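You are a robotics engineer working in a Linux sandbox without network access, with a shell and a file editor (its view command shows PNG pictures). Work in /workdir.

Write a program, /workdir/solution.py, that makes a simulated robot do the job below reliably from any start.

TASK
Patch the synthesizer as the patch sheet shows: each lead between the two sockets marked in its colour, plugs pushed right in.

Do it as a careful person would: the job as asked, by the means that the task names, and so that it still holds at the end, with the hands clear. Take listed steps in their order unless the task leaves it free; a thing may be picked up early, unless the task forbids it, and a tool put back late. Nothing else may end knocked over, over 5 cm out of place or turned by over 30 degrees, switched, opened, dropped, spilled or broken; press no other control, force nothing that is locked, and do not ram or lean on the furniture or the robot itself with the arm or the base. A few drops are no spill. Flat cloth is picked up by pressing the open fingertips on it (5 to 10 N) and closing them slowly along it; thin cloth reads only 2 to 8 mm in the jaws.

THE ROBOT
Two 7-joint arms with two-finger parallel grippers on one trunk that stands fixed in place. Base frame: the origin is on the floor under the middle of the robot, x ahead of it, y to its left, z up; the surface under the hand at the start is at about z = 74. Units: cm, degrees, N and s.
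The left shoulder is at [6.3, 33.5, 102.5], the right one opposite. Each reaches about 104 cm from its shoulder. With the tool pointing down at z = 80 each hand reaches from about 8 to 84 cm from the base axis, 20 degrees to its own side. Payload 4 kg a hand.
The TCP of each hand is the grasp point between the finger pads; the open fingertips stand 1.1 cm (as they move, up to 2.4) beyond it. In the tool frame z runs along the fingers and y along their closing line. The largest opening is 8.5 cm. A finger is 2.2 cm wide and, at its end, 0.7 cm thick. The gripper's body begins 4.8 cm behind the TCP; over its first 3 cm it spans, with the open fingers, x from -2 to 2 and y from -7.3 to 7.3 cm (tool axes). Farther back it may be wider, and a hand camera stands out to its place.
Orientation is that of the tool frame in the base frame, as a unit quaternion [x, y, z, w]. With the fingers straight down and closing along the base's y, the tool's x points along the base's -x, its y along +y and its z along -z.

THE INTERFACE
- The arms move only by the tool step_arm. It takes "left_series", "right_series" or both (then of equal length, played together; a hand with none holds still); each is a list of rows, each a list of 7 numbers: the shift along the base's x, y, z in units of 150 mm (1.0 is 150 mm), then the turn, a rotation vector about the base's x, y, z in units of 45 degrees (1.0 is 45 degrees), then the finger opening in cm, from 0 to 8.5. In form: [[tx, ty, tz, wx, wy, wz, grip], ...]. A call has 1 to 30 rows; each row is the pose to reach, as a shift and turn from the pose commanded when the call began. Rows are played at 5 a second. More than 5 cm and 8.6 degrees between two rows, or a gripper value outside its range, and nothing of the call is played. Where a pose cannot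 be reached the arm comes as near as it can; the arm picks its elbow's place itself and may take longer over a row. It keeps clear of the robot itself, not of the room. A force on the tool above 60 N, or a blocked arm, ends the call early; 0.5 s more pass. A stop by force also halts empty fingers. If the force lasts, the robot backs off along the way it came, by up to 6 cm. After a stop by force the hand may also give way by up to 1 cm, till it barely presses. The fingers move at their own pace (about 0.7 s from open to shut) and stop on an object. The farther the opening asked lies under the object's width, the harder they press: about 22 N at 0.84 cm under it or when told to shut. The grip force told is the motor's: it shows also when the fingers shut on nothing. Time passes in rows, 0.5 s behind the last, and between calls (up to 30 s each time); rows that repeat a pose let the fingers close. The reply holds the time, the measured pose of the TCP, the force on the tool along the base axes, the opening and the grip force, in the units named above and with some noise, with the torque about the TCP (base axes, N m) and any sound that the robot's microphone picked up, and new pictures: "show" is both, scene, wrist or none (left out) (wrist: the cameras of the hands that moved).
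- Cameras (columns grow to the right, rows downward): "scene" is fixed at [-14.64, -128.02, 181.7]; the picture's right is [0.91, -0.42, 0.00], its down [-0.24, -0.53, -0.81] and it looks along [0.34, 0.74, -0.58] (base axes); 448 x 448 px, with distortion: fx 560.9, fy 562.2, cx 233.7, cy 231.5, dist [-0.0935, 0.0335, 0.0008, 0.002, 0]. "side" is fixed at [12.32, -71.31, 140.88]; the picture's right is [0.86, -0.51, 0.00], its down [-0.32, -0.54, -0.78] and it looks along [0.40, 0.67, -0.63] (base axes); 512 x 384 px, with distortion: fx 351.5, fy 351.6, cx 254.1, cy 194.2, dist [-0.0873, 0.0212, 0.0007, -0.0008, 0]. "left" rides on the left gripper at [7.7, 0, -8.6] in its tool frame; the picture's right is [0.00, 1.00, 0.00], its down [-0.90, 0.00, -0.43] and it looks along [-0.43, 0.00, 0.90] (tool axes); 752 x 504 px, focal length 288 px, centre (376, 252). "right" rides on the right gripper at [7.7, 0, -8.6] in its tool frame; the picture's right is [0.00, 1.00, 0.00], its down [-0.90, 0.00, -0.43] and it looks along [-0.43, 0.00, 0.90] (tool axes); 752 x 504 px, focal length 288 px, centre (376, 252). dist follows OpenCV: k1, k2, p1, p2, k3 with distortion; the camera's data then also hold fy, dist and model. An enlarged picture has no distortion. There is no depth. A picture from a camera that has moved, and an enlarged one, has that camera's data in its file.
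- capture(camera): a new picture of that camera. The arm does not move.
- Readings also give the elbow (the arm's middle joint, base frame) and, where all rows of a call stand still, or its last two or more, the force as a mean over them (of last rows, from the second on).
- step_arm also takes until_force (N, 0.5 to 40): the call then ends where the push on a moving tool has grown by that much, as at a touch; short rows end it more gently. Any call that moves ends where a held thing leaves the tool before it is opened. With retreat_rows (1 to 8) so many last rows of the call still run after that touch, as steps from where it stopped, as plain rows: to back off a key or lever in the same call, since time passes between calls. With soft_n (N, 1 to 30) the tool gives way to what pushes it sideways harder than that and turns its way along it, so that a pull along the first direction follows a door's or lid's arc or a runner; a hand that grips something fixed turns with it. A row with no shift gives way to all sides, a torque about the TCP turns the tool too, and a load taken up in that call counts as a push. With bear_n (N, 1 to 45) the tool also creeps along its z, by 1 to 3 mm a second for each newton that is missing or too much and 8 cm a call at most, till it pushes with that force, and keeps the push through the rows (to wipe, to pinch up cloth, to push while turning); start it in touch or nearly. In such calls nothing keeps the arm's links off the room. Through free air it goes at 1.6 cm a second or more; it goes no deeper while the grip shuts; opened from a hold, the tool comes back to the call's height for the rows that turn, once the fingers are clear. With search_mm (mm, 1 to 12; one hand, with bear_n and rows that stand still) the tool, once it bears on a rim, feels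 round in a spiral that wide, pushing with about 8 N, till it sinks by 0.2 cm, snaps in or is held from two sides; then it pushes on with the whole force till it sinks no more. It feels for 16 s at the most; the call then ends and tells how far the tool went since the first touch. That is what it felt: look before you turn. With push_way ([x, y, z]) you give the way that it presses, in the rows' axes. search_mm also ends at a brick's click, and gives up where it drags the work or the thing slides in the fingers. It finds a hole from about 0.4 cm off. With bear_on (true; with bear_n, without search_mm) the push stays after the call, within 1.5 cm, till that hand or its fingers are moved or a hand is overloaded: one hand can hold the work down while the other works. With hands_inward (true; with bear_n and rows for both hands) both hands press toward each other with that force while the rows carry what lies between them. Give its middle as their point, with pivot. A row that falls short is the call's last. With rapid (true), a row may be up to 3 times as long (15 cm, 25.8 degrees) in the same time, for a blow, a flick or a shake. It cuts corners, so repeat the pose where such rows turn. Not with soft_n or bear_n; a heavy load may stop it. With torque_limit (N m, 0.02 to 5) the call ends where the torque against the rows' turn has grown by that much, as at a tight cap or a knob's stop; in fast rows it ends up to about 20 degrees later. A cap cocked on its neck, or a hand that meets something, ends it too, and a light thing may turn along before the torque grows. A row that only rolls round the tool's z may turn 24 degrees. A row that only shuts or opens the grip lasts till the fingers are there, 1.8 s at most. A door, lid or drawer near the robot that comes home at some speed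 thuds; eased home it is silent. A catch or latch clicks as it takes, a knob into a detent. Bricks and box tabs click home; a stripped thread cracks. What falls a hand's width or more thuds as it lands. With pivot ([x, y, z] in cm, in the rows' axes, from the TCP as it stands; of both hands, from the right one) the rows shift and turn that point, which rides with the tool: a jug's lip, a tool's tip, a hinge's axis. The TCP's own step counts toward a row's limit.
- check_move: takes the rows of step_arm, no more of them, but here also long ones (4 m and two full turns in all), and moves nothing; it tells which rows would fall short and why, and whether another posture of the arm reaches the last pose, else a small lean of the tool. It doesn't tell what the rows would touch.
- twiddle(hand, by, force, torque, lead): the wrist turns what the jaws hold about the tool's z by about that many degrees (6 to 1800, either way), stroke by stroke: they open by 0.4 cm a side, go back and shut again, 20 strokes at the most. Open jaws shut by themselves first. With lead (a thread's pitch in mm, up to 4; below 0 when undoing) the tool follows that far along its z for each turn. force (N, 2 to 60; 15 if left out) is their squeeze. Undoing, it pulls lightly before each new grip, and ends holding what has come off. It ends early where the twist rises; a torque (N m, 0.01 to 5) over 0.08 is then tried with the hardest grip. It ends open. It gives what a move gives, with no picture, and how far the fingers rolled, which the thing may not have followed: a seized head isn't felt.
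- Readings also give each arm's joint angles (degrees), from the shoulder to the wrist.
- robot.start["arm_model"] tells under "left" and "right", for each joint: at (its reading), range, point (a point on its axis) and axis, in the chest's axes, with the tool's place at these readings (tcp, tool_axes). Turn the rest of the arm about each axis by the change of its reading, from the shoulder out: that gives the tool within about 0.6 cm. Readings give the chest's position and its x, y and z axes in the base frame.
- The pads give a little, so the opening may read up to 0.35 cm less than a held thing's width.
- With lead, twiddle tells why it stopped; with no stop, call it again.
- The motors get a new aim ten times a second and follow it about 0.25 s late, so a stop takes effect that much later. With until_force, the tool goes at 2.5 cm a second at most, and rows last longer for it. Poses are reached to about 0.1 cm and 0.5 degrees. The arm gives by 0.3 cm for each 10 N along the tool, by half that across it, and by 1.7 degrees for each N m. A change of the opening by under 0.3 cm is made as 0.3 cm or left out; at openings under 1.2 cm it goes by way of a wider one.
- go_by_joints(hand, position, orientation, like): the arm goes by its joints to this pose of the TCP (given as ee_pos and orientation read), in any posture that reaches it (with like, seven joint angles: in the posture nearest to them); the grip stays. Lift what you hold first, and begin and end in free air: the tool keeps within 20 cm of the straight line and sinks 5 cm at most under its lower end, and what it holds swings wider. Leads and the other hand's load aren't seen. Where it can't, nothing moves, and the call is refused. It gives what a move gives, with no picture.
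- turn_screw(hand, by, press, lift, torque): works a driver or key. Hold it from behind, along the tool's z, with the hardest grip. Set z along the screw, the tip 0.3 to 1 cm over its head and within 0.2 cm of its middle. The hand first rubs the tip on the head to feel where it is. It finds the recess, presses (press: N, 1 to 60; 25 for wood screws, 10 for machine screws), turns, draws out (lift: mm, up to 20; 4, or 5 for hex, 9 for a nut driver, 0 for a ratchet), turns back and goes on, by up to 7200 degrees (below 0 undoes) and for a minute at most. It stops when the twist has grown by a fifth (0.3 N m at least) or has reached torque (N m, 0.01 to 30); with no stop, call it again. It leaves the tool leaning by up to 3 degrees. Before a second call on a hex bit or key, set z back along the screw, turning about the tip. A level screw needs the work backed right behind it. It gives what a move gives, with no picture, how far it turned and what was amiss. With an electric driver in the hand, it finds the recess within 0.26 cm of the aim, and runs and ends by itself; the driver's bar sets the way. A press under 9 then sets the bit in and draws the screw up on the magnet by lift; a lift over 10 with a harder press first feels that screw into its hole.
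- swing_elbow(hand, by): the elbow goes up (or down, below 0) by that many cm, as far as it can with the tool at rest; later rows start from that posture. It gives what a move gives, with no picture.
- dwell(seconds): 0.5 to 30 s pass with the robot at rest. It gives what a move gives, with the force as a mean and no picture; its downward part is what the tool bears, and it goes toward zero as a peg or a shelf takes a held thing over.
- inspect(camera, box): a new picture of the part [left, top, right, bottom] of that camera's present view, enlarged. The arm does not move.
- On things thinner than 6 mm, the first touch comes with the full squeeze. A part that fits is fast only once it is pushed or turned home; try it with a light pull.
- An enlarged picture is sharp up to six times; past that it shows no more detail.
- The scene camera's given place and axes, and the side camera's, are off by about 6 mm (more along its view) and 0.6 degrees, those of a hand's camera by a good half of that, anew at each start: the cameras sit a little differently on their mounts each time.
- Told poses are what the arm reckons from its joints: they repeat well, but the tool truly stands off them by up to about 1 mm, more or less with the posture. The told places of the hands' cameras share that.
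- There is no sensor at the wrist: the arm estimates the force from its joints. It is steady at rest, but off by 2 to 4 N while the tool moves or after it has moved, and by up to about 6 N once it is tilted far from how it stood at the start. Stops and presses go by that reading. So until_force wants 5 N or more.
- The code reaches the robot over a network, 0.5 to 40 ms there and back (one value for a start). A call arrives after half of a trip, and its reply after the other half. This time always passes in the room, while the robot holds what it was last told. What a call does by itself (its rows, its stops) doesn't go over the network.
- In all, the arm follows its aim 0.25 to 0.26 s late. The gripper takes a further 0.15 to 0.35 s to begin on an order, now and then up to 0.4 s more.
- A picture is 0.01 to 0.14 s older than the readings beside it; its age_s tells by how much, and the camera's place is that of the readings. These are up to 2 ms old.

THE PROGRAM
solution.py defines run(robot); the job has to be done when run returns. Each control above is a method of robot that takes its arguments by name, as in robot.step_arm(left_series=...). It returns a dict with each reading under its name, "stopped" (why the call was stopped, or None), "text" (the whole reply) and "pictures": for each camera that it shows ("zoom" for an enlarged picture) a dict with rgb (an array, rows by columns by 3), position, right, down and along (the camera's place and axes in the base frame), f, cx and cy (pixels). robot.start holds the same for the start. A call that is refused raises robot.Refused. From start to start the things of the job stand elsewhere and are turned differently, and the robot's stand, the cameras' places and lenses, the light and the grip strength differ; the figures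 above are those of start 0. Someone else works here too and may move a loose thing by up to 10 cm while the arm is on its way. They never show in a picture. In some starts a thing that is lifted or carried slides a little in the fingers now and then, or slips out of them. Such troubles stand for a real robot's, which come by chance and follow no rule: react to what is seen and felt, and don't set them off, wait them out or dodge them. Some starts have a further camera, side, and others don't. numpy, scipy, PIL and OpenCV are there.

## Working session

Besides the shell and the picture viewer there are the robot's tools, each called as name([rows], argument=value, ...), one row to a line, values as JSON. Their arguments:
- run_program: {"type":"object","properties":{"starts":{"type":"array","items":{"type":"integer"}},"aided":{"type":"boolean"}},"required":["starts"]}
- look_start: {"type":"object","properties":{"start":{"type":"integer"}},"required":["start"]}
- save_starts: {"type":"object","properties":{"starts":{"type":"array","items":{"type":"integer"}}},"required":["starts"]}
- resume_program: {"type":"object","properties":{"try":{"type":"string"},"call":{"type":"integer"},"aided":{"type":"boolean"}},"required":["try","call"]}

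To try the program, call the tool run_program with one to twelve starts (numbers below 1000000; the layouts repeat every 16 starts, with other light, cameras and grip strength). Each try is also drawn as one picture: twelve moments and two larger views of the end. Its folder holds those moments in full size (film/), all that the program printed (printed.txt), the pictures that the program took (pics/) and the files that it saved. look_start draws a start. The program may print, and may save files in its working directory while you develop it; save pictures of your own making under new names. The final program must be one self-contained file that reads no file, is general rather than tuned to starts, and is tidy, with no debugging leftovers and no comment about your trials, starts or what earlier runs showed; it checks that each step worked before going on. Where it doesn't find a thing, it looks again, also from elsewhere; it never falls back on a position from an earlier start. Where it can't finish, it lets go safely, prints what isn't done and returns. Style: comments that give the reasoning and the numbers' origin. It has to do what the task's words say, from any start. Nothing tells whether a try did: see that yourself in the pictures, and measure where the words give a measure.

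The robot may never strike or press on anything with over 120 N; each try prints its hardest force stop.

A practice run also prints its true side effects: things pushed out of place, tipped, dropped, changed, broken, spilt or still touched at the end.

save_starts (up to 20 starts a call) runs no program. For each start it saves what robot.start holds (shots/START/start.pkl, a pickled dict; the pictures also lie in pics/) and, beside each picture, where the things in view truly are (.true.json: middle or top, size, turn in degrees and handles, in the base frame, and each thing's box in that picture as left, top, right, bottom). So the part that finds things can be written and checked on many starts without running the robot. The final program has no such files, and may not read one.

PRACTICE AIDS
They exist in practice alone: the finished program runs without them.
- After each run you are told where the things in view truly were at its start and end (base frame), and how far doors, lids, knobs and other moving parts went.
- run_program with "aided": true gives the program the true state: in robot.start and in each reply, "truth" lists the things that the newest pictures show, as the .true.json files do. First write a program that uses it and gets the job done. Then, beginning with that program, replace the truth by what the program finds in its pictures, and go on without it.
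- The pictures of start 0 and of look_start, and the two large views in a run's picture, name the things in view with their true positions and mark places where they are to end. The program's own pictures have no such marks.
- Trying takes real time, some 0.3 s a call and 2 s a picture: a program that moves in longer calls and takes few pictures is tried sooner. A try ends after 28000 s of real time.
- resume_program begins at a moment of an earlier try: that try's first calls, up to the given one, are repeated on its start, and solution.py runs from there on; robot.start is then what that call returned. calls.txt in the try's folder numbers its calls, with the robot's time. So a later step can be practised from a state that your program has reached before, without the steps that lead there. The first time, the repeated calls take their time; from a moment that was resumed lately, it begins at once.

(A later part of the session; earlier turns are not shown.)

run_program(starts=[49,52,54,55,56,57,59,60,61,62,51,63])

```text
start 49: the program ran to its end; ended at 1126 s after 475 calls; force stops 0; side effects: none; picture: runs/045_start49/film.png
truly, at the start (base frame, cm): red patch lead middle [50.2, -30.3, 74.3]; red plug middle [38.8, -30.1, 74.7], turned -104.0 degrees; red plug middle [39.8, -26.2, 74.7], turned 77.0 degrees; yellow patch lead middle [43.7, -9.9, 74.3]; yellow plug middle [32.6, -12.0, 74.7], turned -90.0 degrees; yellow plug middle [32.6, -8.0, 74.7], turned 90.0 degrees; green patch lead middle [49.3, 4.4, 74.3]; green plug middle [39.2, -0.6, 74.7], turned -74.0 degrees; green plug middle [38.1, 3.3, 74.7], turned 106.0 degrees; blue patch lead middle [49.1, -36.9, 74.3]; blue plug middle [37.9, -38.0, 74.7], turned -92.0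 degrees; blue plug middle [38.1, -34.0, 74.7], turned 88.0 degrees; purple patch lead middle [43.7, -16.8, 74.3]; purple plug middle [32.6, -18.8, 74.7], turned -90.0 degrees; purple plug middle [32.6, -14.8, 74.7], turned 90.0 degrees; synthesizer amp knob middle [46.8, 12.1, 80.0], turned to 135.0 degrees (shut 0.0, open 270.0)
truly, at the end (base frame, cm): red patch lead middle [39.1, 27.5, 87.6]; red plug middle [40.9, 16.9, 79.9], turned -32.0 degrees; red plug middle [34.2, 37.7, 79.9], turned -171.0 degrees; yellow patch lead middle [40.9, 32.7, 85.6]; yellow plug middle [40.1, 27.5, 79.9], turned -9.0 degrees; yellow plug middle [34.6, 32.4, 79.9], turned -173.0 degrees; green patch lead middle [33.2, 24.1, 83.0]; green plug middle [34.9, 27.1, 79.9], turned -176.0 degrees; green plug middle [40.5, 22.2, 79.9], turned -8.0 degrees; blue patch lead middle [41.4, 16.6, 86.0]; blue plug middle [41.3, 11.6, 79.9], turned -34.0 degrees; blue plug middle [35.3, 21.9, 79.9], turned -173.0 degrees; purple patch lead middle [32.0, 15.1, 82.5]; purple plug middle [35.7, 16.6, 79.9], turned -176.0 degrees; purple plug middle [36.1, 11.3, 79.9], turned -52.0 degrees; synthesizer filter knob middle [46.1, 22.6, 80.0], turned to 135.0 degrees (shut 0.0, open 270.0)
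truly, parts that move: synthesizer amp knob turns from 0 (shut) to 270 (open) degrees: 135 at the start, 135 to 135 on the way, 135 at the end; synthesizer filter knob turns from 0 (shut) to 270 (open) degrees: 135 at the start, 135 to 135 on the way, 135 at the end; synthesizer envelope knob turns from 0 (shut) to 270 (open) degrees: 135 at the start, 135 to 135 on the way, 135 at the end; synthesizer tone knob turns from 0 (shut) to 270 (open) degrees: 135 at the start, 135 to 135 on the way, 135 at the end; synthesizer clock knob turns from 0 (shut) to 270 (open) degrees: 135 at the start, 135 to 135 on the way, 135 at the end; synthesizer wobble knob turns from 0 (shut) to 270 (open) degrees: 135 at the start, 135 to 135 on the way, 135 at the end
Done: 5 leads are patched as the sheet shows.

start 52: the program ran to its end; ended at 1055 s after 456 calls; force stops 0; side effects: none; picture: runs/045_start52/film.png
truly, at the start (base frame, cm): red patch lead middle [49.3, -28.0, 74.3]; red plug middle [38.4, -31.0, 74.7], turned -85.0 degrees; red plug middle [38.0, -27.1, 74.7], turned 96.0 degrees; yellow patch lead middle [48.7, -9.9, 74.3]; yellow plug middle [37.6, -12.0, 74.7], turned -90.0 degrees; yellow plug middle [37.6, -8.0, 74.7], turned 90.0 degrees; green patch lead middle [48.7, -0.1, 74.3]; green plug middle [37.5, -1.2, 74.7], turned -95.0 degrees; green plug middle [37.8, 2.8, 74.7], turned 86.0 degrees; blue patch lead middle [53.7, -36.4, 74.3]; blue plug middle [42.6, -38.4, 74.7], turned -90.0 degrees; blue plug middle [42.6, -34.4, 74.7], turned 90.0 degrees; purple patch lead middle [48.5, -16.7, 74.3]; purple plug middle [37.4, -18.9, 74.7], turned -88.0 degrees; purple plug middle [37.3, -15.0, 74.7], turned 92.0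 degrees; synthesizer amp knob middle [44.1, 11.0, 80.0], turned to 135.0 degrees (shut 0.0, open 270.0)
truly, at the end (base frame, cm): red patch lead middle [42.4, 28.3, 88.5]; red plug middle [40.6, 17.9, 79.9], turned -80.0 degrees; red plug middle [42.9, 39.6, 79.9], turned -163.0 degrees; yellow patch lead middle [46.7, 31.6, 88.0]; yellow plug middle [44.2, 27.9, 79.9], turned -39.0 degrees; yellow plug middle [41.1, 34.6, 79.9], turned -162.0 degrees; green patch lead middle [36.5, 26.7, 83.1]; green plug middle [39.3, 29.7, 79.9], turned -170.0 degrees; green plug middle [42.4, 22.9, 79.9], turned -36.0 degrees; blue patch lead middle [34.2, 19.6, 83.0]; blue plug middle [37.5, 24.7, 79.9], turned -172.0 degrees; blue plug middle [38.8, 12.9, 79.9], turned -44.0 degrees; purple patch lead middle [31.5, 18.7, 82.6]; purple plug middle [35.7, 19.7, 79.9], turned -169.0 degrees; purple plug middle [33.9, 14.7, 79.9], turned -83.0 degrees; synthesizer envelope knob middle [45.9, 16.0, 80.0], turned to 135.0 degrees (shut 0.0, open 270.0)
truly, parts that move: synthesizer amp knob turns from 0 (shut) to 270 (open) degrees: 135 at the start, 135 to 135 on the way, 135 at the end; synthesizer filter knob turns from 0 (shut) to 270 (open) degrees: 135 at the start, 135 to 135 on the way, 135 at the end; synthesizer tone knob turns from 0 (shut) to 270 (open) degrees: 135 at the start, 135 to 135 on the way, 135 at the end; synthesizer envelope knob turns from 0 (shut) to 270 (open) degrees: 135 at the start, 135 to 135 on the way, 135 at the end; synthesizer clock knob turns from 0 (shut) to 270 (open) degrees: 135 at the start, 135 to 135 on the way, 135 at the end; synthesizer wobble knob turns from 0 (shut) to 270 (open) degrees: 135 at the start, 135 to 135 on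 the way, 135 at the end
Done: 5 leads are patched as the sheet shows.

start 54: the program ran to its end; ended at 98 s after 52 calls; force stops 0; side effects: none; picture: runs/045_start54/film.png
truly, at the start (base frame, cm): red patch lead middle [37.5, -26.9, 74.3]; red plug middle [26.9, -30.8, 74.7], turned -80.0 degrees; red plug middle [26.2, -26.9, 74.7], turned 100.0 degrees; yellow patch lead middle [43.7, -10.0, 74.3]; yellow plug middle [32.6, -12.0, 74.7], turned -90.0 degrees; yellow plug middle [32.6, -8.0, 74.7], turned 90.0 degrees; green patch lead middle [49.7, -2.7, 74.3]; green plug middle [38.5, -4.1, 74.7], turned -93.0 degrees; green plug middle [38.7, -0.2, 74.7], turned 88.0 degrees; blue patch lead middle [51.1, -36.4, 74.3]; blue plug middle [39.9, -37.8, 74.7], turned -93.0 degrees; blue plug middle [40.0, -33.9, 74.7], turned 88.0 degrees; purple patch lead middle [44.2, -17.6, 74.3]; purple plug middle [33.0, -19.3, 74.7], turned -92.0 degrees; purple plug middle [33.1, -15.3, 74.7], turned 89.0 degrees; synthesizer envelope knob middle [47.5, 12.7, 80.0], turned to 135.0 degrees (shut 0.0, open 270.0)
truly, at the end (base frame, cm): red patch lead middle [37.5, -26.9, 74.3]; red plug middle [26.9, -30.8, 74.7], turned -80.0 degrees; red plug middle [26.2, -26.9, 74.7], turned 100.0 degrees; yellow patch lead middle [43.7, -10.0, 74.3]; yellow plug middle [32.6, -12.0, 74.7], turned -90.0 degrees; yellow plug middle [32.6, -8.0, 74.7], turned 90.0 degrees; green patch lead middle [49.7, -2.7, 74.3]; green plug middle [38.5, -4.1, 74.7], turned -93.0 degrees; green plug middle [38.7, -0.2, 74.7], turned 88.0 degrees; blue patch lead middle [51.1, -36.4, 74.3]; blue plug middle [39.9, -37.8, 74.7], turned -93.0 degrees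; blue plug middle [40.0, -33.9, 74.7], turned 88.0 degrees; purple patch lead middle [44.2, -17.6, 74.3]; purple plug middle [33.0, -19.3, 74.7], turned -92.0 degrees; purple plug middle [33.1, -15.3, 74.7], turned 89.0 degrees; synthesizer amp knob middle [46.9, 7.4, 80.0], turned to 135.0 degrees (shut 0.0, open 270.0)
truly, parts that move: synthesizer envelope knob turns from 0 (shut) to 270 (open) degrees: 135 at the start, 135 to 135 on the way, 135 at the end; synthesizer tone knob turns from 0 (shut) to 270 (open) degrees: 135 at the start, 135 to 135 on the way, 135 at the end; synthesizer filter knob turns from 0 (shut) to 270 (open) degrees: 135 at the start, 135 to 135 on the way, 135 at the end; synthesizer clock knob turns from 0 (shut) to 270 (open) degrees: 135 at the start, 135 to 135 on the way, 135 at the end; synthesizer amp knob turns from 0 (shut) to 270 (open) degrees: 135 at the start, 135 to 135 on the way, 135 at the end
Not done: the synthesizer and its patch sheet could not be made out.

start 55: the program ran to its end; ended at 1264 s after 523 calls; force stops 0; side effects: none; picture: runs/045_start55/film.png
truly, at the start (base frame, cm): red patch lead middle [48.8, -18.4, 74.3]; red plug middle [37.7, -20.5, 74.7], turned -90.0 degrees; red plug middle [37.7, -16.5, 74.7], turned 91.0 degrees; yellow patch lead middle [43.7, 0.0, 74.3]; yellow plug middle [32.6, -2.0, 74.7], turned -90.0 degrees; yellow plug middle [32.6, 2.0, 74.7], turned 90.0 degrees; green patch lead middle [53.9, 12.3, 74.4]; green plug middle [43.2, 8.1, 74.7], turned -79.0 degrees; green plug middle [42.5, 12.0, 74.7], turned 101.0 degrees; blue patch lead middle [49.2, -25.7, 74.3]; blue plug middle [38.1, -27.5, 74.7], turned -91.0 degrees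; blue plug middle [38.1, -23.6, 74.7], turned 89.0 degrees; purple patch lead middle [45.2, -7.4, 74.3]; purple plug middle [34.1, -9.5, 74.7], turned -90.0 degrees; purple plug middle [34.1, -5.5, 74.7], turned 91.0 degrees; synthesizer amp knob middle [45.3, 21.1, 80.0], turned to 135.0 degrees (shut 0.0, open 270.0)
truly, at the end (base frame, cm): red patch lead middle [42.5, 38.0, 87.2]; red plug middle [40.8, 27.4, 79.9], turned -55.0 degrees; red plug middle [39.6, 49.2, 79.9], turned -167.0 degrees; yellow patch lead middle [36.1, 40.9, 83.0]; yellow plug middle [38.6, 44.0, 79.9], turned 180.0 degrees; yellow plug middle [42.7, 37.8, 79.9], turned -18.0 degrees; green patch lead middle [35.6, 33.2, 82.7]; green plug middle [37.6, 38.8, 79.9], turned -161.0 degrees; green plug middle [41.7, 32.6, 79.9], turned 30.0 degrees; blue patch lead middle [40.9, 28.2, 88.5]; blue plug middle [39.8, 22.2, 79.9], turned -43.0 degrees; blue plug middle [36.6, 33.6, 79.9], turned -171.0 degrees; purple patch lead middle [37.9, 23.5, 89.0]; purple plug middle [34.7, 23.2, 79.9], turned -68.0 degrees; purple plug middle [35.6, 28.4, 79.9], turned -172.0 degrees; synthesizer filter knob middle [47.2, 31.6, 80.0], turned to 135.0 degrees (shut 0.0, open 270.0)
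truly, parts that move: synthesizer amp knob turns from 0 (shut) to 270 (open) degrees: 135 at the start, 135 to 135 on the way, 135 at the end; synthesizer filter knob turns from 0 (shut) to 270 (open) degrees: 135 at the start, 135 to 135 on the way, 135 at the end; synthesizer envelope knob turns from 0 (shut) to 270 (open) degrees: 135 at the start, 135 to 135 on the way, 135 at the end; synthesizer tone knob turns from 0 (shut) to 270 (open) degrees: 135 at the start, 135 to 135 on the way, 135 at the end; synthesizer clock knob turns from 0 (shut) to 270 (open) degrees: 135 at the start, 135 to 135 on the way, 135 at the end; synthesizer wobble knob turns from 0 (shut) to 270 (open) degrees: 135 at the start, 135 to 135 on the way, 135 at the end
Done: 5 leads are patched as the sheet shows.

start 56: the program ran to its end; ended at 91 s after 50 calls; force stops 0; side effects: none; picture: runs/045_start56/film.png
truly, at the start (base frame, cm): red patch lead middle [54.0, -32.2, 74.3]; red plug middle [43.0, -29.8, 74.7], turned -117.0 degrees; red plug middle [44.5, -26.1, 74.7], turned 68.0 degrees; yellow patch lead middle [43.7, -10.0, 74.3]; yellow plug middle [32.6, -12.0, 74.7], turned -90.0 degrees; yellow plug middle [32.6, -8.0, 74.7], turned 90.0 degrees; green patch lead middle [40.5, 4.2, 74.3]; green plug middle [31.8, -3.1, 74.7], turned -58.0 degrees; green plug middle [29.8, 0.2, 74.7], turned 122.0 degrees; blue patch lead middle [40.4, -32.3, 74.3]; blue plug middle [31.2, -38.8, 74.7], turned -65.0 degrees; blue plug middle [29.5, -35.2, 74.7], turned 116.0 degrees; purple patch lead middle [44.4, -17.8, 74.3]; purple plug middle [33.3, -19.3, 74.7], turned -93.0 degrees; purple plug middle [33.4, -15.4, 74.7], turned 88.0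 degrees; synthesizer amp knob middle [48.5, 12.9, 80.1], turned to 135.0 degrees (shut 0.0, open 270.0)
truly, at the end (base frame, cm): red patch lead middle [54.0, -32.2, 74.3]; red plug middle [43.0, -29.8, 74.7], turned -117.0 degrees; red plug middle [44.5, -26.1, 74.7], turned 68.0 degrees; yellow patch lead middle [43.7, -10.0, 74.3]; yellow plug middle [32.6, -12.0, 74.7], turned -90.0 degrees; yellow plug middle [32.6, -8.0, 74.7], turned 90.0 degrees; green patch lead middle [40.5, 4.2, 74.3]; green plug middle [31.8, -3.1, 74.7], turned -58.0 degrees; green plug middle [29.8, 0.2, 74.7], turned 122.0 degrees; blue patch lead middle [40.4, -32.3, 74.3]; blue plug middle [31.2, -38.8, 74.7], turned -65.0 degrees; blue plug middle [29.5, -35.2, 74.7], turned 116.0 degrees; purple patch lead middle [44.4, -17.8, 74.3]; purple plug middle [33.3, -19.3, 74.7], turned -93.0 degrees; purple plug middle [33.4, -15.4, 74.7], turned 88.0 degrees; synthesizer amp knob middle [48.5, 12.9, 80.1], turned to 135.0 degrees (shut 0.0, open 270.0)
truly, parts that move: synthesizer amp knob turns from 0 (shut) to 270 (open) degrees: 135 at the start, 135 to 135 on the way, 135 at the end; synthesizer filter knob turns from 0 (shut) to 270 (open) degrees: 135 at the start, 135 to 135 on the way, 135 at the end; synthesizer tone knob turns from 0 (shut) to 270 (open) degrees: 135 at the start, 135 to 135 on the way, 135 at the end; synthesizer envelope knob turns from 0 (shut) to 270 (open) degrees: 135 at the start, 135 to 135 on the way, 135 at the end; synthesizer clock knob turns from 0 (shut) to 270 (open) degrees: 135 at the start, 135 to 135 on the way, 135 at the end
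Not done: the synthesizer and its patch sheet could not be made out.

start 57: the program ran to its end; ended at 1180 s after 507 calls; force stops 0; side effects: none; picture: runs/045_start57/film.png
truly, at the start (base frame, cm): red patch lead middle [50.5, -33.8, 74.3]; red plug middle [39.4, -35.7, 74.7], turned -91.0 degrees; red plug middle [39.4, -31.7, 74.7], turned 90.0 degrees; yellow patch lead middle [48.7, -14.9, 74.3]; yellow plug middle [37.6, -17.0, 74.7], turned -90.0 degrees; yellow plug middle [37.6, -13.0, 74.7], turned 90.0 degrees; green patch lead middle [60.7, -4.7, 74.3]; green plug middle [49.9, -7.9, 74.7], turned -83.0 degrees; green plug middle [49.4, -4.0, 74.7], turned 98.0 degrees; blue patch lead middle [53.7, -41.4, 74.3]; blue plug middle [42.6, -43.4, 74.7], turned -90.0 degrees; blue plug middle [42.6, -39.4, 74.7], turned 90.0 degrees; purple patch lead middle [48.7, -21.8, 74.3]; purple plug middle [37.6, -23.8, 74.7], turned -90.0 degrees; purple plug middle [37.6, -19.8, 74.7], turned 90.0 degrees; synthesizer amp knob middle [52.4, 8.9, 80.0], turned to 135.0 degrees (shut 0.0, open 270.0)
truly, at the end (base frame, cm): red patch lead middle [37.3, 20.8, 84.9]; red plug middle [34.1, 31.0, 79.9], turned -180.0 degrees; red plug middle [45.4, 12.3, 79.9], turned -22.0 degrees; yellow patch lead middle [34.4, 23.1, 83.4]; yellow plug middle [35.7, 25.9, 79.9], turned 178.0 degrees; yellow plug middle [42.2, 22.4, 79.9], turned 11.0 degrees; green patch lead middle [36.0, 18.6, 82.8]; green plug middle [37.3, 20.9, 79.9], turned 178.0 degrees; green plug middle [43.8, 17.4, 79.9], turned 6.0 degrees; blue patch lead middle [45.9, 13.9, 87.1]; blue plug middle [47.0, 7.3, 79.9], turned -13.0 degrees; blue plug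 middle [38.9, 15.8, 79.9], turned -174.0 degrees; purple patch lead middle [44.9, 7.9, 88.6]; purple plug middle [42.0, 5.7, 79.9], turned -39.0 degrees; purple plug middle [40.5, 10.7, 79.9], turned -173.0 degrees; synthesizer amp knob middle [52.4, 8.9, 80.0], turned to 135.0 degrees (shut 0.0, open 270.0)
truly, parts that move: synthesizer amp knob turns from 0 (shut) to 270 (open) degrees: 135 at the start, 135 to 135 on the way, 135 at the end; synthesizer tone knob turns from 0 (shut) to 270 (open) degrees: 135 at the start, 135 to 135 on the way, 135 at the end; synthesizer filter knob turns from 0 (shut) to 270 (open) degrees: 135 at the start, 135 to 135 on the way, 135 at the end; synthesizer envelope knob turns from 0 (shut) to 270 (open) degrees: 135 at the start, 135 to 135 on the way, 135 at the end; synthesizer clock knob turns from 0 (shut) to 270 (open) degrees: 135 at the start, 135 to 135 on the way, 135 at the end; synthesizer wobble knob turns from 0 (shut) to 270 (open) degrees: 135 at the start, 135 to 135 on the way, 135 at the end
Done: 5 leads are patched as the sheet shows.

start 59: the program ran to its end; ended at 1276 s after 535 calls; force stops 0; side effects: none; picture: runs/045_start59/film.png
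truly, at the start (base frame, cm): red patch lead middle [60.8, -34.8, 74.3]; red plug middle [49.5, -35.7, 74.7], turned -97.0 degrees; red plug middle [50.0, -31.8, 74.7], turned 83.0 degrees; yellow patch lead middle [58.7, -15.0, 74.3]; yellow plug middle [47.6, -17.0, 74.7], turned -90.0 degrees; yellow plug middle [47.6, -13.0, 74.7], turned 90.0 degrees; green patch lead middle [71.1, -10.5, 74.5]; green plug middle [60.0, -10.4, 74.7], turned -96.0 degrees; green plug middle [60.4, -6.5, 74.7], turned 84.0 degrees; blue patch lead middle [63.7, -41.6, 74.4]; blue plug middle [52.6, -43.4, 74.7], turned -90.0 degrees; blue plug middle [52.6, -39.4, 74.7], turned 90.0 degrees; purple patch lead middle [60.5, -22.9, 74.3]; purple plug middle [49.3, -24.2, 74.7], turned -94.0 degrees; purple plug middle [49.5, -20.2, 74.7], turned 87.0 degrees; synthesizer amp knob middle [58.2, 3.7, 80.0], turned to 135.0 degrees (shut 0.0, open 270.0)
truly, at the end (base frame, cm): red patch lead middle [51.3, 19.5, 88.2]; red plug middle [52.7, 9.0, 79.9], turned -45.0 degrees; red plug middle [47.8, 30.3, 79.9], turned -167.0 degrees; yellow patch lead middle [53.9, 24.9, 85.2]; yellow plug middle [52.9, 19.6, 79.9], turned -18.0 degrees; yellow plug middle [47.7, 25.0, 79.9], turned 179.0 degrees; green patch lead middle [47.0, 17.7, 83.3]; green plug middle [52.8, 14.3, 79.9], turned 167.0 degrees; green plug middle [47.7, 19.7, 79.9], turned -129.0 degrees; blue patch lead middle [46.1, 9.1, 83.0]; blue plug middle [47.6, 14.4, 79.9], turned 179.0 degrees; blue plug middle [52.6, 3.7, 79.9], turned -29.0 degrees; purple patch lead middle [43.6, 8.0, 82.6]; purple plug middle [47.5, 9.1, 79.9], turned 177.0 degrees; purple plug middle [47.4, 3.8, 79.9], turned -57.0 degrees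; synthesizer filter knob middle [58.4, 14.3, 80.0], turned to 135.0 degrees (shut 0.0, open 270.0)
truly, parts that move: synthesizer amp knob turns from 0 (shut) to 270 (open) degrees: 135 at the start, 135 to 135 on the way, 135 at the end; synthesizer tone knob turns from 0 (shut) to 270 (open) degrees: 135 at the start, 135 to 135 on the way, 135 at the end; synthesizer filter knob turns from 0 (shut) to 270 (open) degrees: 135 at the start, 135 to 135 on the way, 135 at the end; synthesizer envelope knob turns from 0 (shut) to 270 (open) degrees: 135 at the start, 135 to 135 on the way, 135 at the end; synthesizer clock knob turns from 0 (shut) to 270 (open) degrees: 135 at the start, 135 to 135 on the way, 135 at the end; synthesizer wobble knob turns from 0 (shut) to 270 (open) degrees: 135 at the start, 135 to 135 on the way, 135 at the end
Done: 5 leads are patched as the sheet shows.

start 60: the program ran to its end; ended at 1053 s after 460 calls; force stops 0; side effects: none; picture: runs/045_start60/film.png
truly, at the start (base frame, cm): red patch lead middle [43.3, -32.6, 74.3]; red plug middle [33.5, -38.3, 74.7], turned -70.0 degrees; red plug middle [32.2, -34.5, 74.7], turned 110.0 degrees; yellow patch lead middle [48.7, -15.0, 74.4]; yellow plug middle [37.6, -17.0, 74.7], turned -90.0 degrees; yellow plug middle [37.6, -13.0, 74.7], turned 90.0 degrees; green patch lead middle [49.2, -10.3, 74.4]; green plug middle [38.1, -7.8, 74.7], turned -113.0 degrees; green plug middle [39.6, -4.2, 74.7], turned -114.0 degrees; blue patch lead middle [58.8, -40.2, 74.3]; blue plug middle [47.7, -42.2, 74.7], turned -90.0 degrees; blue plug middle [47.7, -38.2, 74.7], turned 90.0 degrees; purple patch lead middle [53.0, -21.3, 74.4]; purple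 plug middle [42.1, -24.2, 74.7], turned -85.0 degrees; purple plug middle [41.8, -20.2, 74.7], turned 95.0 degrees; synthesizer amp knob middle [46.0, 3.9, 80.0], turned to 135.0 degrees (shut 0.0, open 270.0)
truly, at the end (base frame, cm): red patch lead middle [35.7, 20.1, 85.4]; red plug middle [36.1, 30.7, 79.9], turned -175.0 degrees; red plug middle [40.6, 9.4, 79.9], turned -46.0 degrees; yellow patch lead middle [42.3, 25.2, 85.4]; yellow plug middle [41.0, 20.0, 79.9], turned -18.0 degrees; yellow plug middle [35.9, 25.5, 79.9], turned -173.0 degrees; green patch lead middle [33.7, 17.3, 82.8]; green plug middle [35.8, 20.2, 79.9], turned 178.0 degrees; green plug middle [40.8, 14.7, 79.9], turned -6.0 degrees; blue patch lead middle [34.0, 9.5, 83.0]; blue plug middle [35.6, 14.9, 79.9], turned -179.0 degrees; blue plug middle [40.4, 4.1, 79.9], turned -31.0 degrees; purple patch lead middle [31.6, 8.2, 82.3]; purple plug middle [35.4, 9.6, 79.9], turned -175.0 degrees; purple plug middle [35.2, 4.3, 79.9], turned -63.0 degrees; synthesizer amp knob middle [46.0, 3.9, 80.0], turned to 135.0 degrees (shut 0.0, open 270.0)
truly, parts that move: synthesizer amp knob turns from 0 (shut) to 270 (open) degrees: 135 at the start, 135 to 135 on the way, 135 at the end; synthesizer tone knob turns from 0 (shut) to 270 (open) degrees: 135 at the start, 135 to 135 on the way, 135 at the end; synthesizer filter knob turns from 0 (shut) to 270 (open) degrees: 135 at the start, 135 to 135 on the way, 135 at the end; synthesizer envelope knob turns from 0 (shut) to 270 (open) degrees: 135 at the start, 135 to 135 on the way, 135 at the end; synthesizer clock knob turns from 0 (shut) to 270 (open) degrees: 135 at the start, 135 to 135 on the way, 135 at the end; synthesizer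 wobble knob turns from 0 (shut) to 270 (open) degrees: 135 at the start, 135 to 135 on the way, 135 at the end
Done: 5 leads are patched as the sheet shows.

start 61: the program ran to its end; ended at 163 s after 83 calls; force stops 0; side effects: none; picture: runs/045_start61/film.png
truly, at the start (base frame, cm): red patch lead middle [48.7, -27.8, 74.3]; red plug middle [37.8, -30.8, 74.7], turned -86.0 degrees; red plug middle [37.5, -26.8, 74.7], turned 95.0 degrees; yellow patch lead middle [43.7, -9.9, 74.3]; yellow plug middle [32.6, -12.0, 74.7], turned -90.0 degrees; yellow plug middle [32.6, -8.0, 74.7], turned 90.0 degrees; green patch lead middle [53.3, -0.8, 74.3]; green plug middle [42.8, -4.9, 74.7], turned -79.0 degrees; green plug middle [42.0, -1.0, 74.7], turned 101.0 degrees; blue patch lead middle [49.7, -35.8, 74.3]; blue plug middle [38.7, -38.1, 74.7], turned -89.0 degrees; blue plug middle [38.6, -34.2, 74.7], turned 92.0 degrees; purple patch lead middle [43.7, -16.8, 74.3]; purple plug middle [32.6, -18.8, 74.7], turned -90.0 degrees; purple plug middle [32.6, -14.8, 74.7], turned 90.0 degrees; synthesizer amp knob middle [47.3, 10.1, 80.0], turned to 135.0 degrees (shut 0.0, open 270.0)
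truly, at the end (base frame, cm): red patch lead middle [48.7, -27.8, 74.3]; red plug middle [37.8, -30.8, 74.7], turned -86.0 degrees; red plug middle [37.5, -26.8, 74.7], turned 95.0 degrees; yellow patch lead middle [43.7, -9.9, 74.3]; yellow plug middle [32.6, -12.0, 74.7], turned -90.0 degrees; yellow plug middle [32.6, -8.0, 74.7], turned 90.0 degrees; green patch lead middle [53.3, -0.8, 74.3]; green plug middle [42.8, -4.9, 74.7], turned -79.0 degrees; green plug middle [42.0, -1.0, 74.7], turned 101.0 degrees; blue patch lead middle [49.7, -35.8, 74.3]; blue plug middle [38.7, -38.1, 74.7], turned -89.0 degrees; blue plug middle [38.6, -34.2, 74.7], turned 92.0 degrees; purple patch lead middle [43.7, -16.8, 74.3]; purple plug middle [32.6, -18.8, 74.7], turned -90.0 degrees; purple plug middle [32.6, -14.8, 74.7], turned 90.0 degrees; synthesizer amp knob middle [47.3, 10.1, 80.0], turned to 135.0 degrees (shut 0.0, open 270.0)
truly, parts that move: synthesizer amp knob turns from 0 (shut) to 270 (open) degrees: 135 at the start, 135 to 135 on the way, 135 at the end; synthesizer filter knob turns from 0 (shut) to 270 (open) degrees: 135 at the start, 135 to 135 on the way, 135 at the end; synthesizer envelope knob turns from 0 (shut) to 270 (open) degrees: 135 at the start, 135 to 135 on the way, 135 at the end; synthesizer tone knob turns from 0 (shut) to 270 (open) degrees: 135 at the start, 135 to 135 on the way, 135 at the end; synthesizer clock knob turns from 0 (shut) to 270 (open) degrees: 135 at the start, 135 to 135 on the way, 135 at the end
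Not done: the synthesizer and its patch sheet could not be made out.

start 62: the program ran to its end; ended at 1068 s after 458 calls; force stops 0; side effects: none; picture: runs/045_start62/film.png
truly, at the start (base frame, cm): red patch lead middle [41.6, -25.8, 74.3]; red plug middle [33.2, -33.3, 74.7], turned -59.0 degrees; red plug middle [31.1, -30.0, 74.7], turned 122.0 degrees; yellow patch lead middle [48.7, -10.0, 74.3]; yellow plug middle [37.6, -12.0, 74.7], turned -90.0 degrees; yellow plug middle [37.6, -8.0, 74.7], turned 90.0 degrees; green patch lead middle [52.0, 1.1, 74.3]; green plug middle [41.3, -2.5, 74.7], turned -82.0 degrees; green plug middle [40.7, 1.4, 74.7], turned 99.0 degrees; blue patch lead middle [55.3, -35.0, 74.3]; blue plug middle [44.5, -38.2, 74.7], turned -84.0 degrees; blue plug middle [44.0, -34.3, 74.7], turned 97.0 degrees; purple patch lead middle [48.7, -16.8, 74.3]; purple plug middle [37.6, -18.8, 74.7], turned -90.0 degrees; purple plug middle [37.6, -14.8, 74.7], turned 90.0 degrees; synthesizer amp knob middle [46.5, 12.6, 80.0], turned to 135.0 degrees (shut 0.0, open 270.0)
truly, at the end (base frame, cm): red patch lead middle [38.7, 30.4, 84.3]; red plug middle [41.7, 40.8, 79.9], turned -178.0 degrees; red plug middle [42.2, 19.0, 79.9], turned -53.0 degrees; yellow patch lead middle [38.0, 32.5, 83.0]; yellow plug middle [40.6, 35.6, 79.9], turned -173.0 degrees; yellow plug middle [44.5, 29.3, 79.9], turned -26.0 degrees; green patch lead middle [37.1, 28.0, 82.5]; green plug middle [39.4, 30.4, 79.9], turned -173.0 degrees; green plug middle [43.3, 24.1, 79.9], turned -29.0 degrees; blue patch lead middle [44.0, 20.2, 85.7]; blue plug middle [41.1, 13.8, 79.9], turned -46.0 degrees; blue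 plug middle [38.3, 25.3, 79.9], turned 178.0 degrees; purple patch lead middle [33.1, 19.1, 82.3]; purple plug middle [37.1, 20.1, 79.9], turned -171.0 degrees; purple plug middle [36.0, 14.9, 79.9], turned -73.0 degrees; synthesizer amp knob middle [46.5, 12.6, 80.0], turned to 135.0 degrees (shut 0.0, open 270.0)
truly, parts that move: synthesizer amp knob turns from 0 (shut) to 270 (open) degrees: 135 at the start, 135 to 135 on the way, 135 at the end; synthesizer filter knob turns from 0 (shut) to 270 (open) degrees: 135 at the start, 135 to 135 on the way, 135 at the end; synthesizer tone knob turns from 0 (shut) to 270 (open) degrees: 135 at the start, 135 to 135 on the way, 135 at the end; synthesizer envelope knob turns from 0 (shut) to 270 (open) degrees: 135 at the start, 135 to 135 on the way, 135 at the end; synthesizer clock knob turns from 0 (shut) to 270 (open) degrees: 135 at the start, 135 to 135 on the way, 135 at the end; synthesizer wobble knob turns from 0 (shut) to 270 (open) degrees: 135 at the start, 135 to 135 on the way, 135 at the end
Done: 5 leads are patched as the sheet shows.

start 51: the program ran to its end; ended at 1082 s after 461 calls; force stops 0; side effects: none; picture: runs/045_start51/film.png
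truly, at the start (base frame, cm): red patch lead middle [44.5, -25.9, 74.3]; red plug middle [33.7, -29.8, 74.7], turned -84.0 degrees; red plug middle [33.3, -25.9, 74.7], turned 96.0 degrees; yellow patch lead middle [48.7, -5.2, 74.5]; yellow plug middle [37.6, -6.9, 74.7], turned -90.0 degrees; yellow plug middle [37.6, -3.0, 74.7], turned -90.0 degrees; green patch lead middle [58.0, -3.1, 74.3]; green plug middle [46.9, -4.9, 74.7], turned -91.0 degrees; green plug middle [46.9, -1.0, 74.7], turned 90.0 degrees; blue patch lead middle [53.7, -31.4, 74.3]; blue plug middle [42.6, -33.4, 74.7], turned -90.0 degrees; blue plug middle [42.7, -29.7, 74.7], turned 93.0 degrees; purple patch lead middle [48.7, -11.8, 74.3]; purple plug middle [37.6, -13.8, 74.7], turned -90.0 degrees; purple plug middle [37.6, -9.8, 74.7], turned 90.0 degrees; synthesizer amp knob middle [51.7, 17.3, 80.0], turned to 135.0 degrees (shut 0.0, open 270.0)
truly, at the end (base frame, cm): red patch lead middle [39.2, 29.4, 87.8]; red plug middle [44.5, 20.0, 79.9], turned -17.0 degrees; red plug middle [31.6, 37.7, 79.9], turned -168.0 degrees; yellow patch lead middle [32.5, 30.1, 83.4]; yellow plug middle [33.7, 32.8, 79.9], turned -175.0 degrees; yellow plug middle [40.5, 29.8, 79.9], turned 12.0 degrees; green patch lead middle [41.5, 29.6, 87.0]; green plug middle [42.5, 24.9, 79.9], turned 7.0 degrees; green plug middle [35.7, 27.9, 79.9], turned -168.0 degrees; blue patch lead middle [38.8, 17.3, 83.8]; blue plug middle [37.7, 23.0, 79.9], turned -170.0 degrees; blue plug middle [46.5, 15.1, 79.9], turned -15.0 degrees; purple patch lead middle [44.0, 15.6, 89.0]; purple plug middle [41.7, 13.1, 79.9], turned -41.0 degrees; purple plug middle [39.7, 18.1, 79.9], turned -164.0 degrees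; synthesizer envelope knob middle [49.7, 22.2, 80.0], turned to 135.0 degrees (shut 0.0, open 270.0)
truly, parts that move: synthesizer amp knob turns from 0 (shut) to 270 (open) degrees: 135 at the start, 135 to 135 on the way, 135 at the end; synthesizer filter knob turns from 0 (shut) to 270 (open) degrees: 135 at the start, 135 to 135 on the way, 135 at the end; synthesizer envelope knob turns from 0 (shut) to 270 (open) degrees: 135 at the start, 135 to 135 on the way, 135 at the end; synthesizer clock knob turns from 0 (shut) to 270 (open) degrees: 135 at the start, 135 to 135 on the way, 135 at the end; synthesizer wobble knob turns from 0 (shut) to 270 (open) degrees: 135 at the start, 135 to 135 on the way, 135 at the end; synthesizer tone knob turns from 0 (shut) to 270 (open) degrees: 135 at the start, 135 to 135 on the way, 135 at the end
Done: 5 leads are patched as the sheet shows.

start 63: the program ran to its end; ended at 1061 s after 457 calls; force stops 0; side effects: none; picture: runs/045_start63/film.png
truly, at the start (base frame, cm): red patch lead middle [54.6, -33.3, 74.3]; red plug middle [43.7, -36.2, 74.7], turned -86.0 degrees; red plug middle [43.4, -32.2, 74.7], turned 95.0 degrees; yellow patch lead middle [48.7, -14.9, 74.3]; yellow plug middle [37.6, -17.0, 74.7], turned -90.0 degrees; yellow plug middle [37.6, -13.0, 74.7], turned 90.0 degrees; green patch lead middle [49.9, -0.2, 74.4]; green plug middle [40.2, -6.0, 74.7], turned -68.0 degrees; green plug middle [38.7, -2.3, 74.7], turned 113.0 degrees; blue patch lead middle [53.7, -41.4, 74.3]; blue plug middle [42.6, -43.4, 74.7], turned -90.0 degrees; blue plug middle [42.6, -39.4, 74.7], turned 90.0 degrees; purple patch lead middle [48.7, -21.8, 74.3]; purple plug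 middle [37.6, -23.8, 74.7], turned -90.0 degrees; purple plug middle [37.6, -19.8, 74.7], turned 90.0 degrees; synthesizer amp knob middle [54.2, 7.8, 80.1], turned to 135.0 degrees (shut 0.0, open 270.0)
truly, at the end (base frame, cm): red patch lead middle [45.5, 22.8, 88.2]; red plug middle [48.1, 12.6, 79.9], turned -45.0 degrees; red plug middle [41.0, 33.2, 79.9], turned -169.0 degrees; yellow patch lead middle [48.1, 28.1, 85.9]; yellow plug middle [47.2, 23.1, 79.9], turned -9.0 degrees; yellow plug middle [41.5, 27.9, 79.9], turned -159.0 degrees; green patch lead middle [40.2, 19.2, 83.0]; green plug middle [42.0, 22.7, 79.9], turned -172.0 degrees; green plug middle [47.6, 17.8, 79.9], turned 24.0 degrees; blue patch lead middle [41.5, 12.0, 83.1]; blue plug middle [42.5, 17.4, 79.9], turned -177.0 degrees; blue plug middle [48.6, 7.3, 79.9], turned -23.0 degrees; purple patch lead middle [46.5, 8.4, 88.9]; purple plug middle [43.4, 6.8, 79.9], turned -54.0 degrees; purple plug middle [42.9, 12.1, 79.9], turned -169.0 degrees; synthesizer envelope knob middle [53.7, 13.1, 80.0], turned to 135.0 degrees (shut 0.0, open 270.0)
truly, parts that move: synthesizer amp knob turns from 0 (shut) to 270 (open) degrees: 135 at the start, 135 to 135 on the way, 135 at the end; synthesizer tone knob turns from 0 (shut) to 270 (open) degrees: 135 at the start, 135 to 135 on the way, 135 at the end; synthesizer filter knob turns from 0 (shut) to 270 (open) degrees: 135 at the start, 135 to 135 on the way, 135 at the end; synthesizer envelope knob turns from 0 (shut) to 270 (open) degrees: 135 at the start, 135 to 135 on the way, 135 at the end; synthesizer clock knob turns from 0 (shut) to 270 (open) degrees: 135 at the start, 135 to 135 on the way, 135 at the end; synthesizer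 wobble knob turns from 0 (shut) to 270 (open) degrees: 135 at the start, 135 to 135 on the way, 135 at the end
Done: 5 leads are patched as the sheet shows.
```

```bash
cd /workdir/dev; python3 tl.py 045 | sed 's/pick ho1 catch P1 /~/; s/ho2 P2 /~/' | tr -d '\n' | sed 's#/045#\n045#g' | cut -c1-900; echo; for s in 54 56 61; do echo == $s; grep -E "TROUBLE|sheet [^p]|mount|touch" ../runs/045_start$s/log.txt | grep -v '^#' | cut -c1-200; done; cat p2_panel.py
```

```text
045_start49 survey   YELLOW: ~front3.46 s p ~p   GREEN: ~noring p ~p   RED: ~p ~p   BLUE: ~noring p ~p   PURPLE: ~noring s p ~p inspect g1 g1 ok
045_start51 survey   YELLOW: ~p ~s p   GREEN: ~s p ~p   RED: ~p ~p   BLUE: ~p ~p   PURPLE: ~s p ~p inspect g2 ok
045_start52 survey   YELLOW: ~p ~p   GREEN: ~front2.74 p ~p   RED: ~p ~p   BLUE: ~noring p ~p   PURPLE: ~p ~p inspect g2 ok
045_start54 survey [#40 ahand fell short of its pose] survey [#44 ahand fell short of its pose] survey [#48 ahand fell short of its pose] survey [#52 ahand fell short of its pose]
045_start55 survey   YELLOW: ~frontNone s p ~s p   GREEN: ~frontNone noring s p ~p   RED: ~p ~p   BLUE: ~noring s p ~p   PURPLE: ~noring p ~p inspect g1 ok
045_start56 survey [#38 ahand fell short of its pose] survey [#42 ahand fell short of its pose] survey [#46 ahand fell short of its pose] survey [#50 ahand fell short of its pose]
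045_start57 survey   YELLOW: ~s p ~p   GREEN: ~s p ~p   RED: ~s p ~s p   BLUE: ~noring p ~p   PURPLE: ~noring p ~p inspect g1 ok
045_start59 survey   YELLOW: ~s p ~p   GREEN: pick ho1 catch askew53@41 askew52@-69 P1 noring p ~p   RED: ~p ~p   BLUE: ~noring p ~p   PURPLE: ~noring p ~p inspect ok
045_start60 survey   YELLOW: ~p ~p   GREEN: ~s p ~p   RED: ~p ~p   BLUE: ~noring s p ~p   PURPLE: ~noring s p ~p inspect g4 g2 g2 ok
045_start61 survey [#36 ahand fell short of its pose] survey [#75 ahand fell short of its pose] survey [#79 ahand fell short of its pose] survey [#83 ahand fell short of its pose]
045_start62 survey   YELLOW: ~p ~p   GREEN: ~noring s p ~p   RED: pick ho1 turned9 catch P1 p ~p   BLUE: ~noring p ~p   PURPLE: ~noring p ~p inspect g1 ok
045_start63 survey   YELLOW: ~p ~p   GREEN: ~noring s p ~p   RED: ~p ~p   BLUE: ~noring p ~p   PURPLE: ~noring p ~p inspect [#447 a hand fell short of its pose] inspect [#451 a hand fell short of its pose] inspect [#455 a hand fell short of its pose]

== 54
  sheet [61.36  5.48 74.  ] 4.18525329186582 set()
  touch 79.19999999999999
  mount left [-0.0813, -0.20656, 0.26356, 0.00104, 0.00367, 0.0016] [39.02 34.81 79.18] -6.140764303470121 0.22098697453325972
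TROUBLE a hand fell short of its pose
TROUBLE a hand fell short of its pose
TROUBLE a hand fell short of its pose
TROUBLE a hand fell short of its pose
== 56
  sheet [67.24 -9.45 74.  ] 16.222072222673575 set()
  touch 79.24
  mount left [-0.03329, 0.02281, 0.42566, -0.00072, -0.00013, -0.00012] [31.05 35.47 79.21] 15.280276764461536 0.25796527146405734
TROUBLE a hand fell short of its pose
TROUBLE a hand fell short of its pose
TROUBLE a hand fell short of its pose
TROUBLE a hand fell short of its pose
== 61
  sheet [62.12  0.92 74.  ] 6.704581910132263 set()
  touch 79.19
  mount left [0.31066, 0.2039, 0.24378, -0.0016, 0.00323, 0.00109] [36.25 36.45 79.2 ] 0.44454350293569117 0.1229196120496825
TROUBLE a hand fell short of its pose
  sheet [62.55  1.47 73.99] 6.637892437520123 set()
  touch 79.17999999999999
  mount left [0.30707, 0.20985, 0.27784, -0.00162, 0.00347, 0.00124] [36.24 36.44 79.17] 0.43922305667983064 0.09129374815761326
TROUBLE a hand fell short of its pose
TROUBLE a hand fell short of its pose
TROUBLE a hand fell short of its pose

# ---------------------------------------------------------------------------
# The synthesizer's panel
# ---------------------------------------------------------------------------
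class Panel:
    """Where the panel lies: socket (0, 0), and the bearing from front to back."""

    def __init__(self, origin, yaw):
        self.origin = np.array(origin, float)
        self.yaw = float(yaw)
        self.back = heading(yaw)
        self.right = heading(yaw - 90)

    def point(self, right, back, up=0.0):
        return self.origin + right * self.right + back * self.back + up * UP

    def socket(self, socket):
        return self.point(socket[0] * COLUMN_PITCH, socket[1] * ROW_PITCH)

    def middle(self):
        return self.point((CASE[0] + CASE[1]) / 2, (CASE[2] + CASE[3]) / 2)

    def local(self, point):
        offset = np.asarray(point) - self.origin
        return np.stack([offset @ self.right, offset @ self.back, offset[..., 2]], -1)

    def outside(self, point):
        """Level distance from the case's outline, negative over the case."""
        local = self.local(point)
        dx = np.maximum(CASE[0] - local[..., 0], local[..., 0] - CASE[1])
        dy = np.maximum(CASE[2] - local[..., 1], local[..., 1] - CASE[3])
        return np.where((dx > 0) & (dy > 0), np.hypot(dx, dy), np.maximum(dx, dy))


def panel_pattern(scale):
    """The panel's dark print and knobs, drawn at `scale` pixels per cm."""
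    xs = np.arange(-2.45, 28.95, 1 / scale)
    ys = np.arange(-3.15, 15.1, 1 / scale)
    x, y = np.meshgrid(xs, ys)
    across = (x + COLUMN_PITCH / 2) % COLUMN_PITCH - COLUMN_PITCH / 2
    dark = np.zeros(x.shape, np.float32)
    for row in (0.0, ROW_PITCH):
        dark[(abs(y - row + 1.8) < 0.4) & (abs(across) < 1.7)] = 0.45    # label
        dark[np.hypot(across, y - row) < RING_RADIUS] = 1
    dark[np.hypot(across, y - KNOB_ROW) < 1.15] = 1
    dark[abs(across) > COLUMN_PITCH / 2 - 0.15] = 0.7                    # dividing line
    dark[y > 13.55] = 0.7                                                 # name strip
    return cv2.GaussianBlur(dark, (0, 0), 0.25 * scale), xs[0], ys[0]


def match_panel(view, z, near, reach, yaws):
    """The best placing of the whole pattern within `reach` of `near`. Matching
    the whole print, not single rings, keeps the columns apart even when most
    sockets are hidden by plugs."""
    scale = 3
    pattern, x0, y0 = panel_pattern(scale)
    steps = np.arange(-reach - 19, reach + 19, 1 / scale)
    centre = np.array([near[0], near[1], z])
    # Coloured plugs count as bright in their strongest channel, so they leave
    # little trace. Darkness is taken against the bright surround, so shadows
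    # and the light's level drop out.
    bright = view.rgb.max(2).astype(np.float32)
    distance = np.linalg.norm(centre - view.position)
    bright = cv2.GaussianBlur(bright, (0, 0), max(0.5, 0.4 * view.f / distance / scale))
    flat = view.sample(bright, lattice(centre, heading(0), heading(90), steps, steps))
    surround = cv2.morphologyEx(flat, cv2.MORPH_CLOSE, disc(1.8 * scale))
    darkness = cv2.GaussianBlur((surround - flat) / (surround + 15), (0, 0), 0.2 * scale)
    best = (-1.0, None)
    for yaw in yaws:
        axes = Panel(centre, yaw)
        grid = (lattice(0, axes.right, axes.back, steps, steps)[..., :2] - steps[0]) * scale
        grid = grid.astype(np.float32)
        turned = cv2.remap(darkness, grid[..., 0], grid[..., 1], cv2.INTER_LINEAR)
        # A faint chequer keeps the normalised score from blowing up on bare table.
        turned += 0.05 * (np.indices(turned.shape).sum(0) % 2).astype(np.float32)
        place, score = peak(cv2.matchTemplate(turned, pattern, cv2.TM_CCOEFF_NORMED))
        if score > best[0]:
            right, back = steps[0] + place / scale - (x0, y0)
            best = (score, Panel(axes.point(right, back), yaw))
    return best


def find_ring(view, guess, reach=0.6):
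    """The pixel of a socket's centre near the point `guess`, or None. Only the
    ring's outer edge is used, as the hole shines white from some angles."""
    if not view.shows(guess, 8):
        return None
    scale, outer = 25, RING_RADIUS + 0.35
    steps = np.arange(-round(outer * scale), round(outer * scale) + 1) / scale
    radius = np.hypot(*np.meshgrid(steps, steps)).astype(np.float32)
    pattern = np.tanh((radius - RING_RADIUS) / 0.1)
    mask = ((radius > 0.58) & (radius < outer)).astype(np.float32)
    margin = round(reach * scale)
    wide = np.arange(-margin - len(steps) // 2, margin + len(steps) // 2 + 1) / scale
    patch = view.sample(view.grey(), lattice(guess, heading(0), heading(90), wide, wide))
    # Dividing by the bright surround takes out the hand's shadow.
    surround = cv2.morphologyEx(patch, cv2.MORPH_CLOSE, np.ones((len(steps) - 12,) * 2))
    patch = patch / (cv2.blur(surround, (scale, scale)) + 1)
    score = np.nan_to_num(cv2.matchTemplate(patch, pattern, cv2.TM_CCOEFF_NORMED, mask=mask),
                          posinf=0, neginf=0)
    place, fit = peak(score)
    offset = (place - margin) / scale
    if fit < 0.85 or abs(offset).max() > reach - 1 / scale:
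        return None
    return view.project(guess + np.append(offset, 0))


def find_rings(view, panel, reach=0.6):
    rings = {socket: find_ring(view, panel.socket(socket), reach) for socket in SOCKETS}
    return {socket: pixel for socket, pixel in rings.items() if pixel is not None}


def fit_rings(view, panel, rings):
    """The panel shifted and turned onto the rings' pixels."""
    if not rings:
        return panel
    z = panel.origin[2]
    seen = view.on_level(np.array(list(rings.values())), z)

    def misfit(x):
        trial = Panel([x[0], x[1], z], x[2])
        gaps = np.array([trial.socket(socket) for socket in rings]) - seen
        # The given yaw (good to a degree) steadies a fit to one or two rings.
        return np.append(gaps[:, :2].ravel(), 0.05 * (x[2] - panel.yaw))

    x = least_squares(misfit, [*panel.origin[:2], panel.yaw], loss="soft_l1", f_scale=0.1).x
    return Panel([x[0], x[1], z], x[2])


def find_panel(view, z, near, reach, yaws, plugs):
    """The panel within `reach` of the Panel `near`, or None. `plugs` gives the
    colour in each filled socket. With one end hidden the print also matches a
    column off, so the placing that explains most sockets wins; in a tie, `near`."""
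    _, rough = match_panel(view, z, near.middle(), reach, near.yaw + yaws)
    _, rough = match_panel(view, z, rough.middle(), 1.5, rough.yaw + np.arange(-4, 4.1, 0.5))
    most, best = 2, None
    for panel in [near] + [Panel(rough.socket((k, 0)), rough.yaw) for k in (0, -1, 1, -2, 2)]:
        rings = {socket: pixel for socket, pixel in find_rings(view, panel).items()
                 if socket not in plugs}
        count = len(rings) + sum(stands_in(view, colour, panel.socket(socket))
                                 for socket, colour in plugs.items())
        if count > most:
            most, best = count, fit_rings(view, panel, rings)
    return best


def calibrate(sightings, panel, doubt):
    """One camera's seating error and the panel's true place, from pictures of
    the rings taken at different attitudes; also the misfit in pixels. `doubt`
    tells how far the given panel may be off (x, y, z, yaw)."""
    start = np.concatenate([np.zeros(6), panel.origin, [panel.yaw]])
    # The task gives the seating error as some 0.35 cm (more along the view) and 0.35 degrees.
    spread = np.concatenate([[0.35, 0.35, 0.6], np.radians([0.35] * 3), doubt])

    def misfit(x):
        trial = Panel(x[6:9], x[9])
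        gaps = [View(picture, x[:6]).project([trial.socket(s) for s in rings])
                - np.array(list(rings.values())) for picture, rings in sightings]
        # The arm's own error of 0.1 cm shifts all rings of a picture alike, so
        # each counts as good to 1.5 pixels only.
        return np.concatenate([np.concatenate(gaps).ravel() / 1.5, (x - start) / spread])

    fit = least_squares(misfit, start)
    pixels = 1.5 * np.sqrt(np.mean(fit.fun[:-10] ** 2))
    return fit.x[:6], Panel(fit.x[6:9], fit.x[9]), pixels
```

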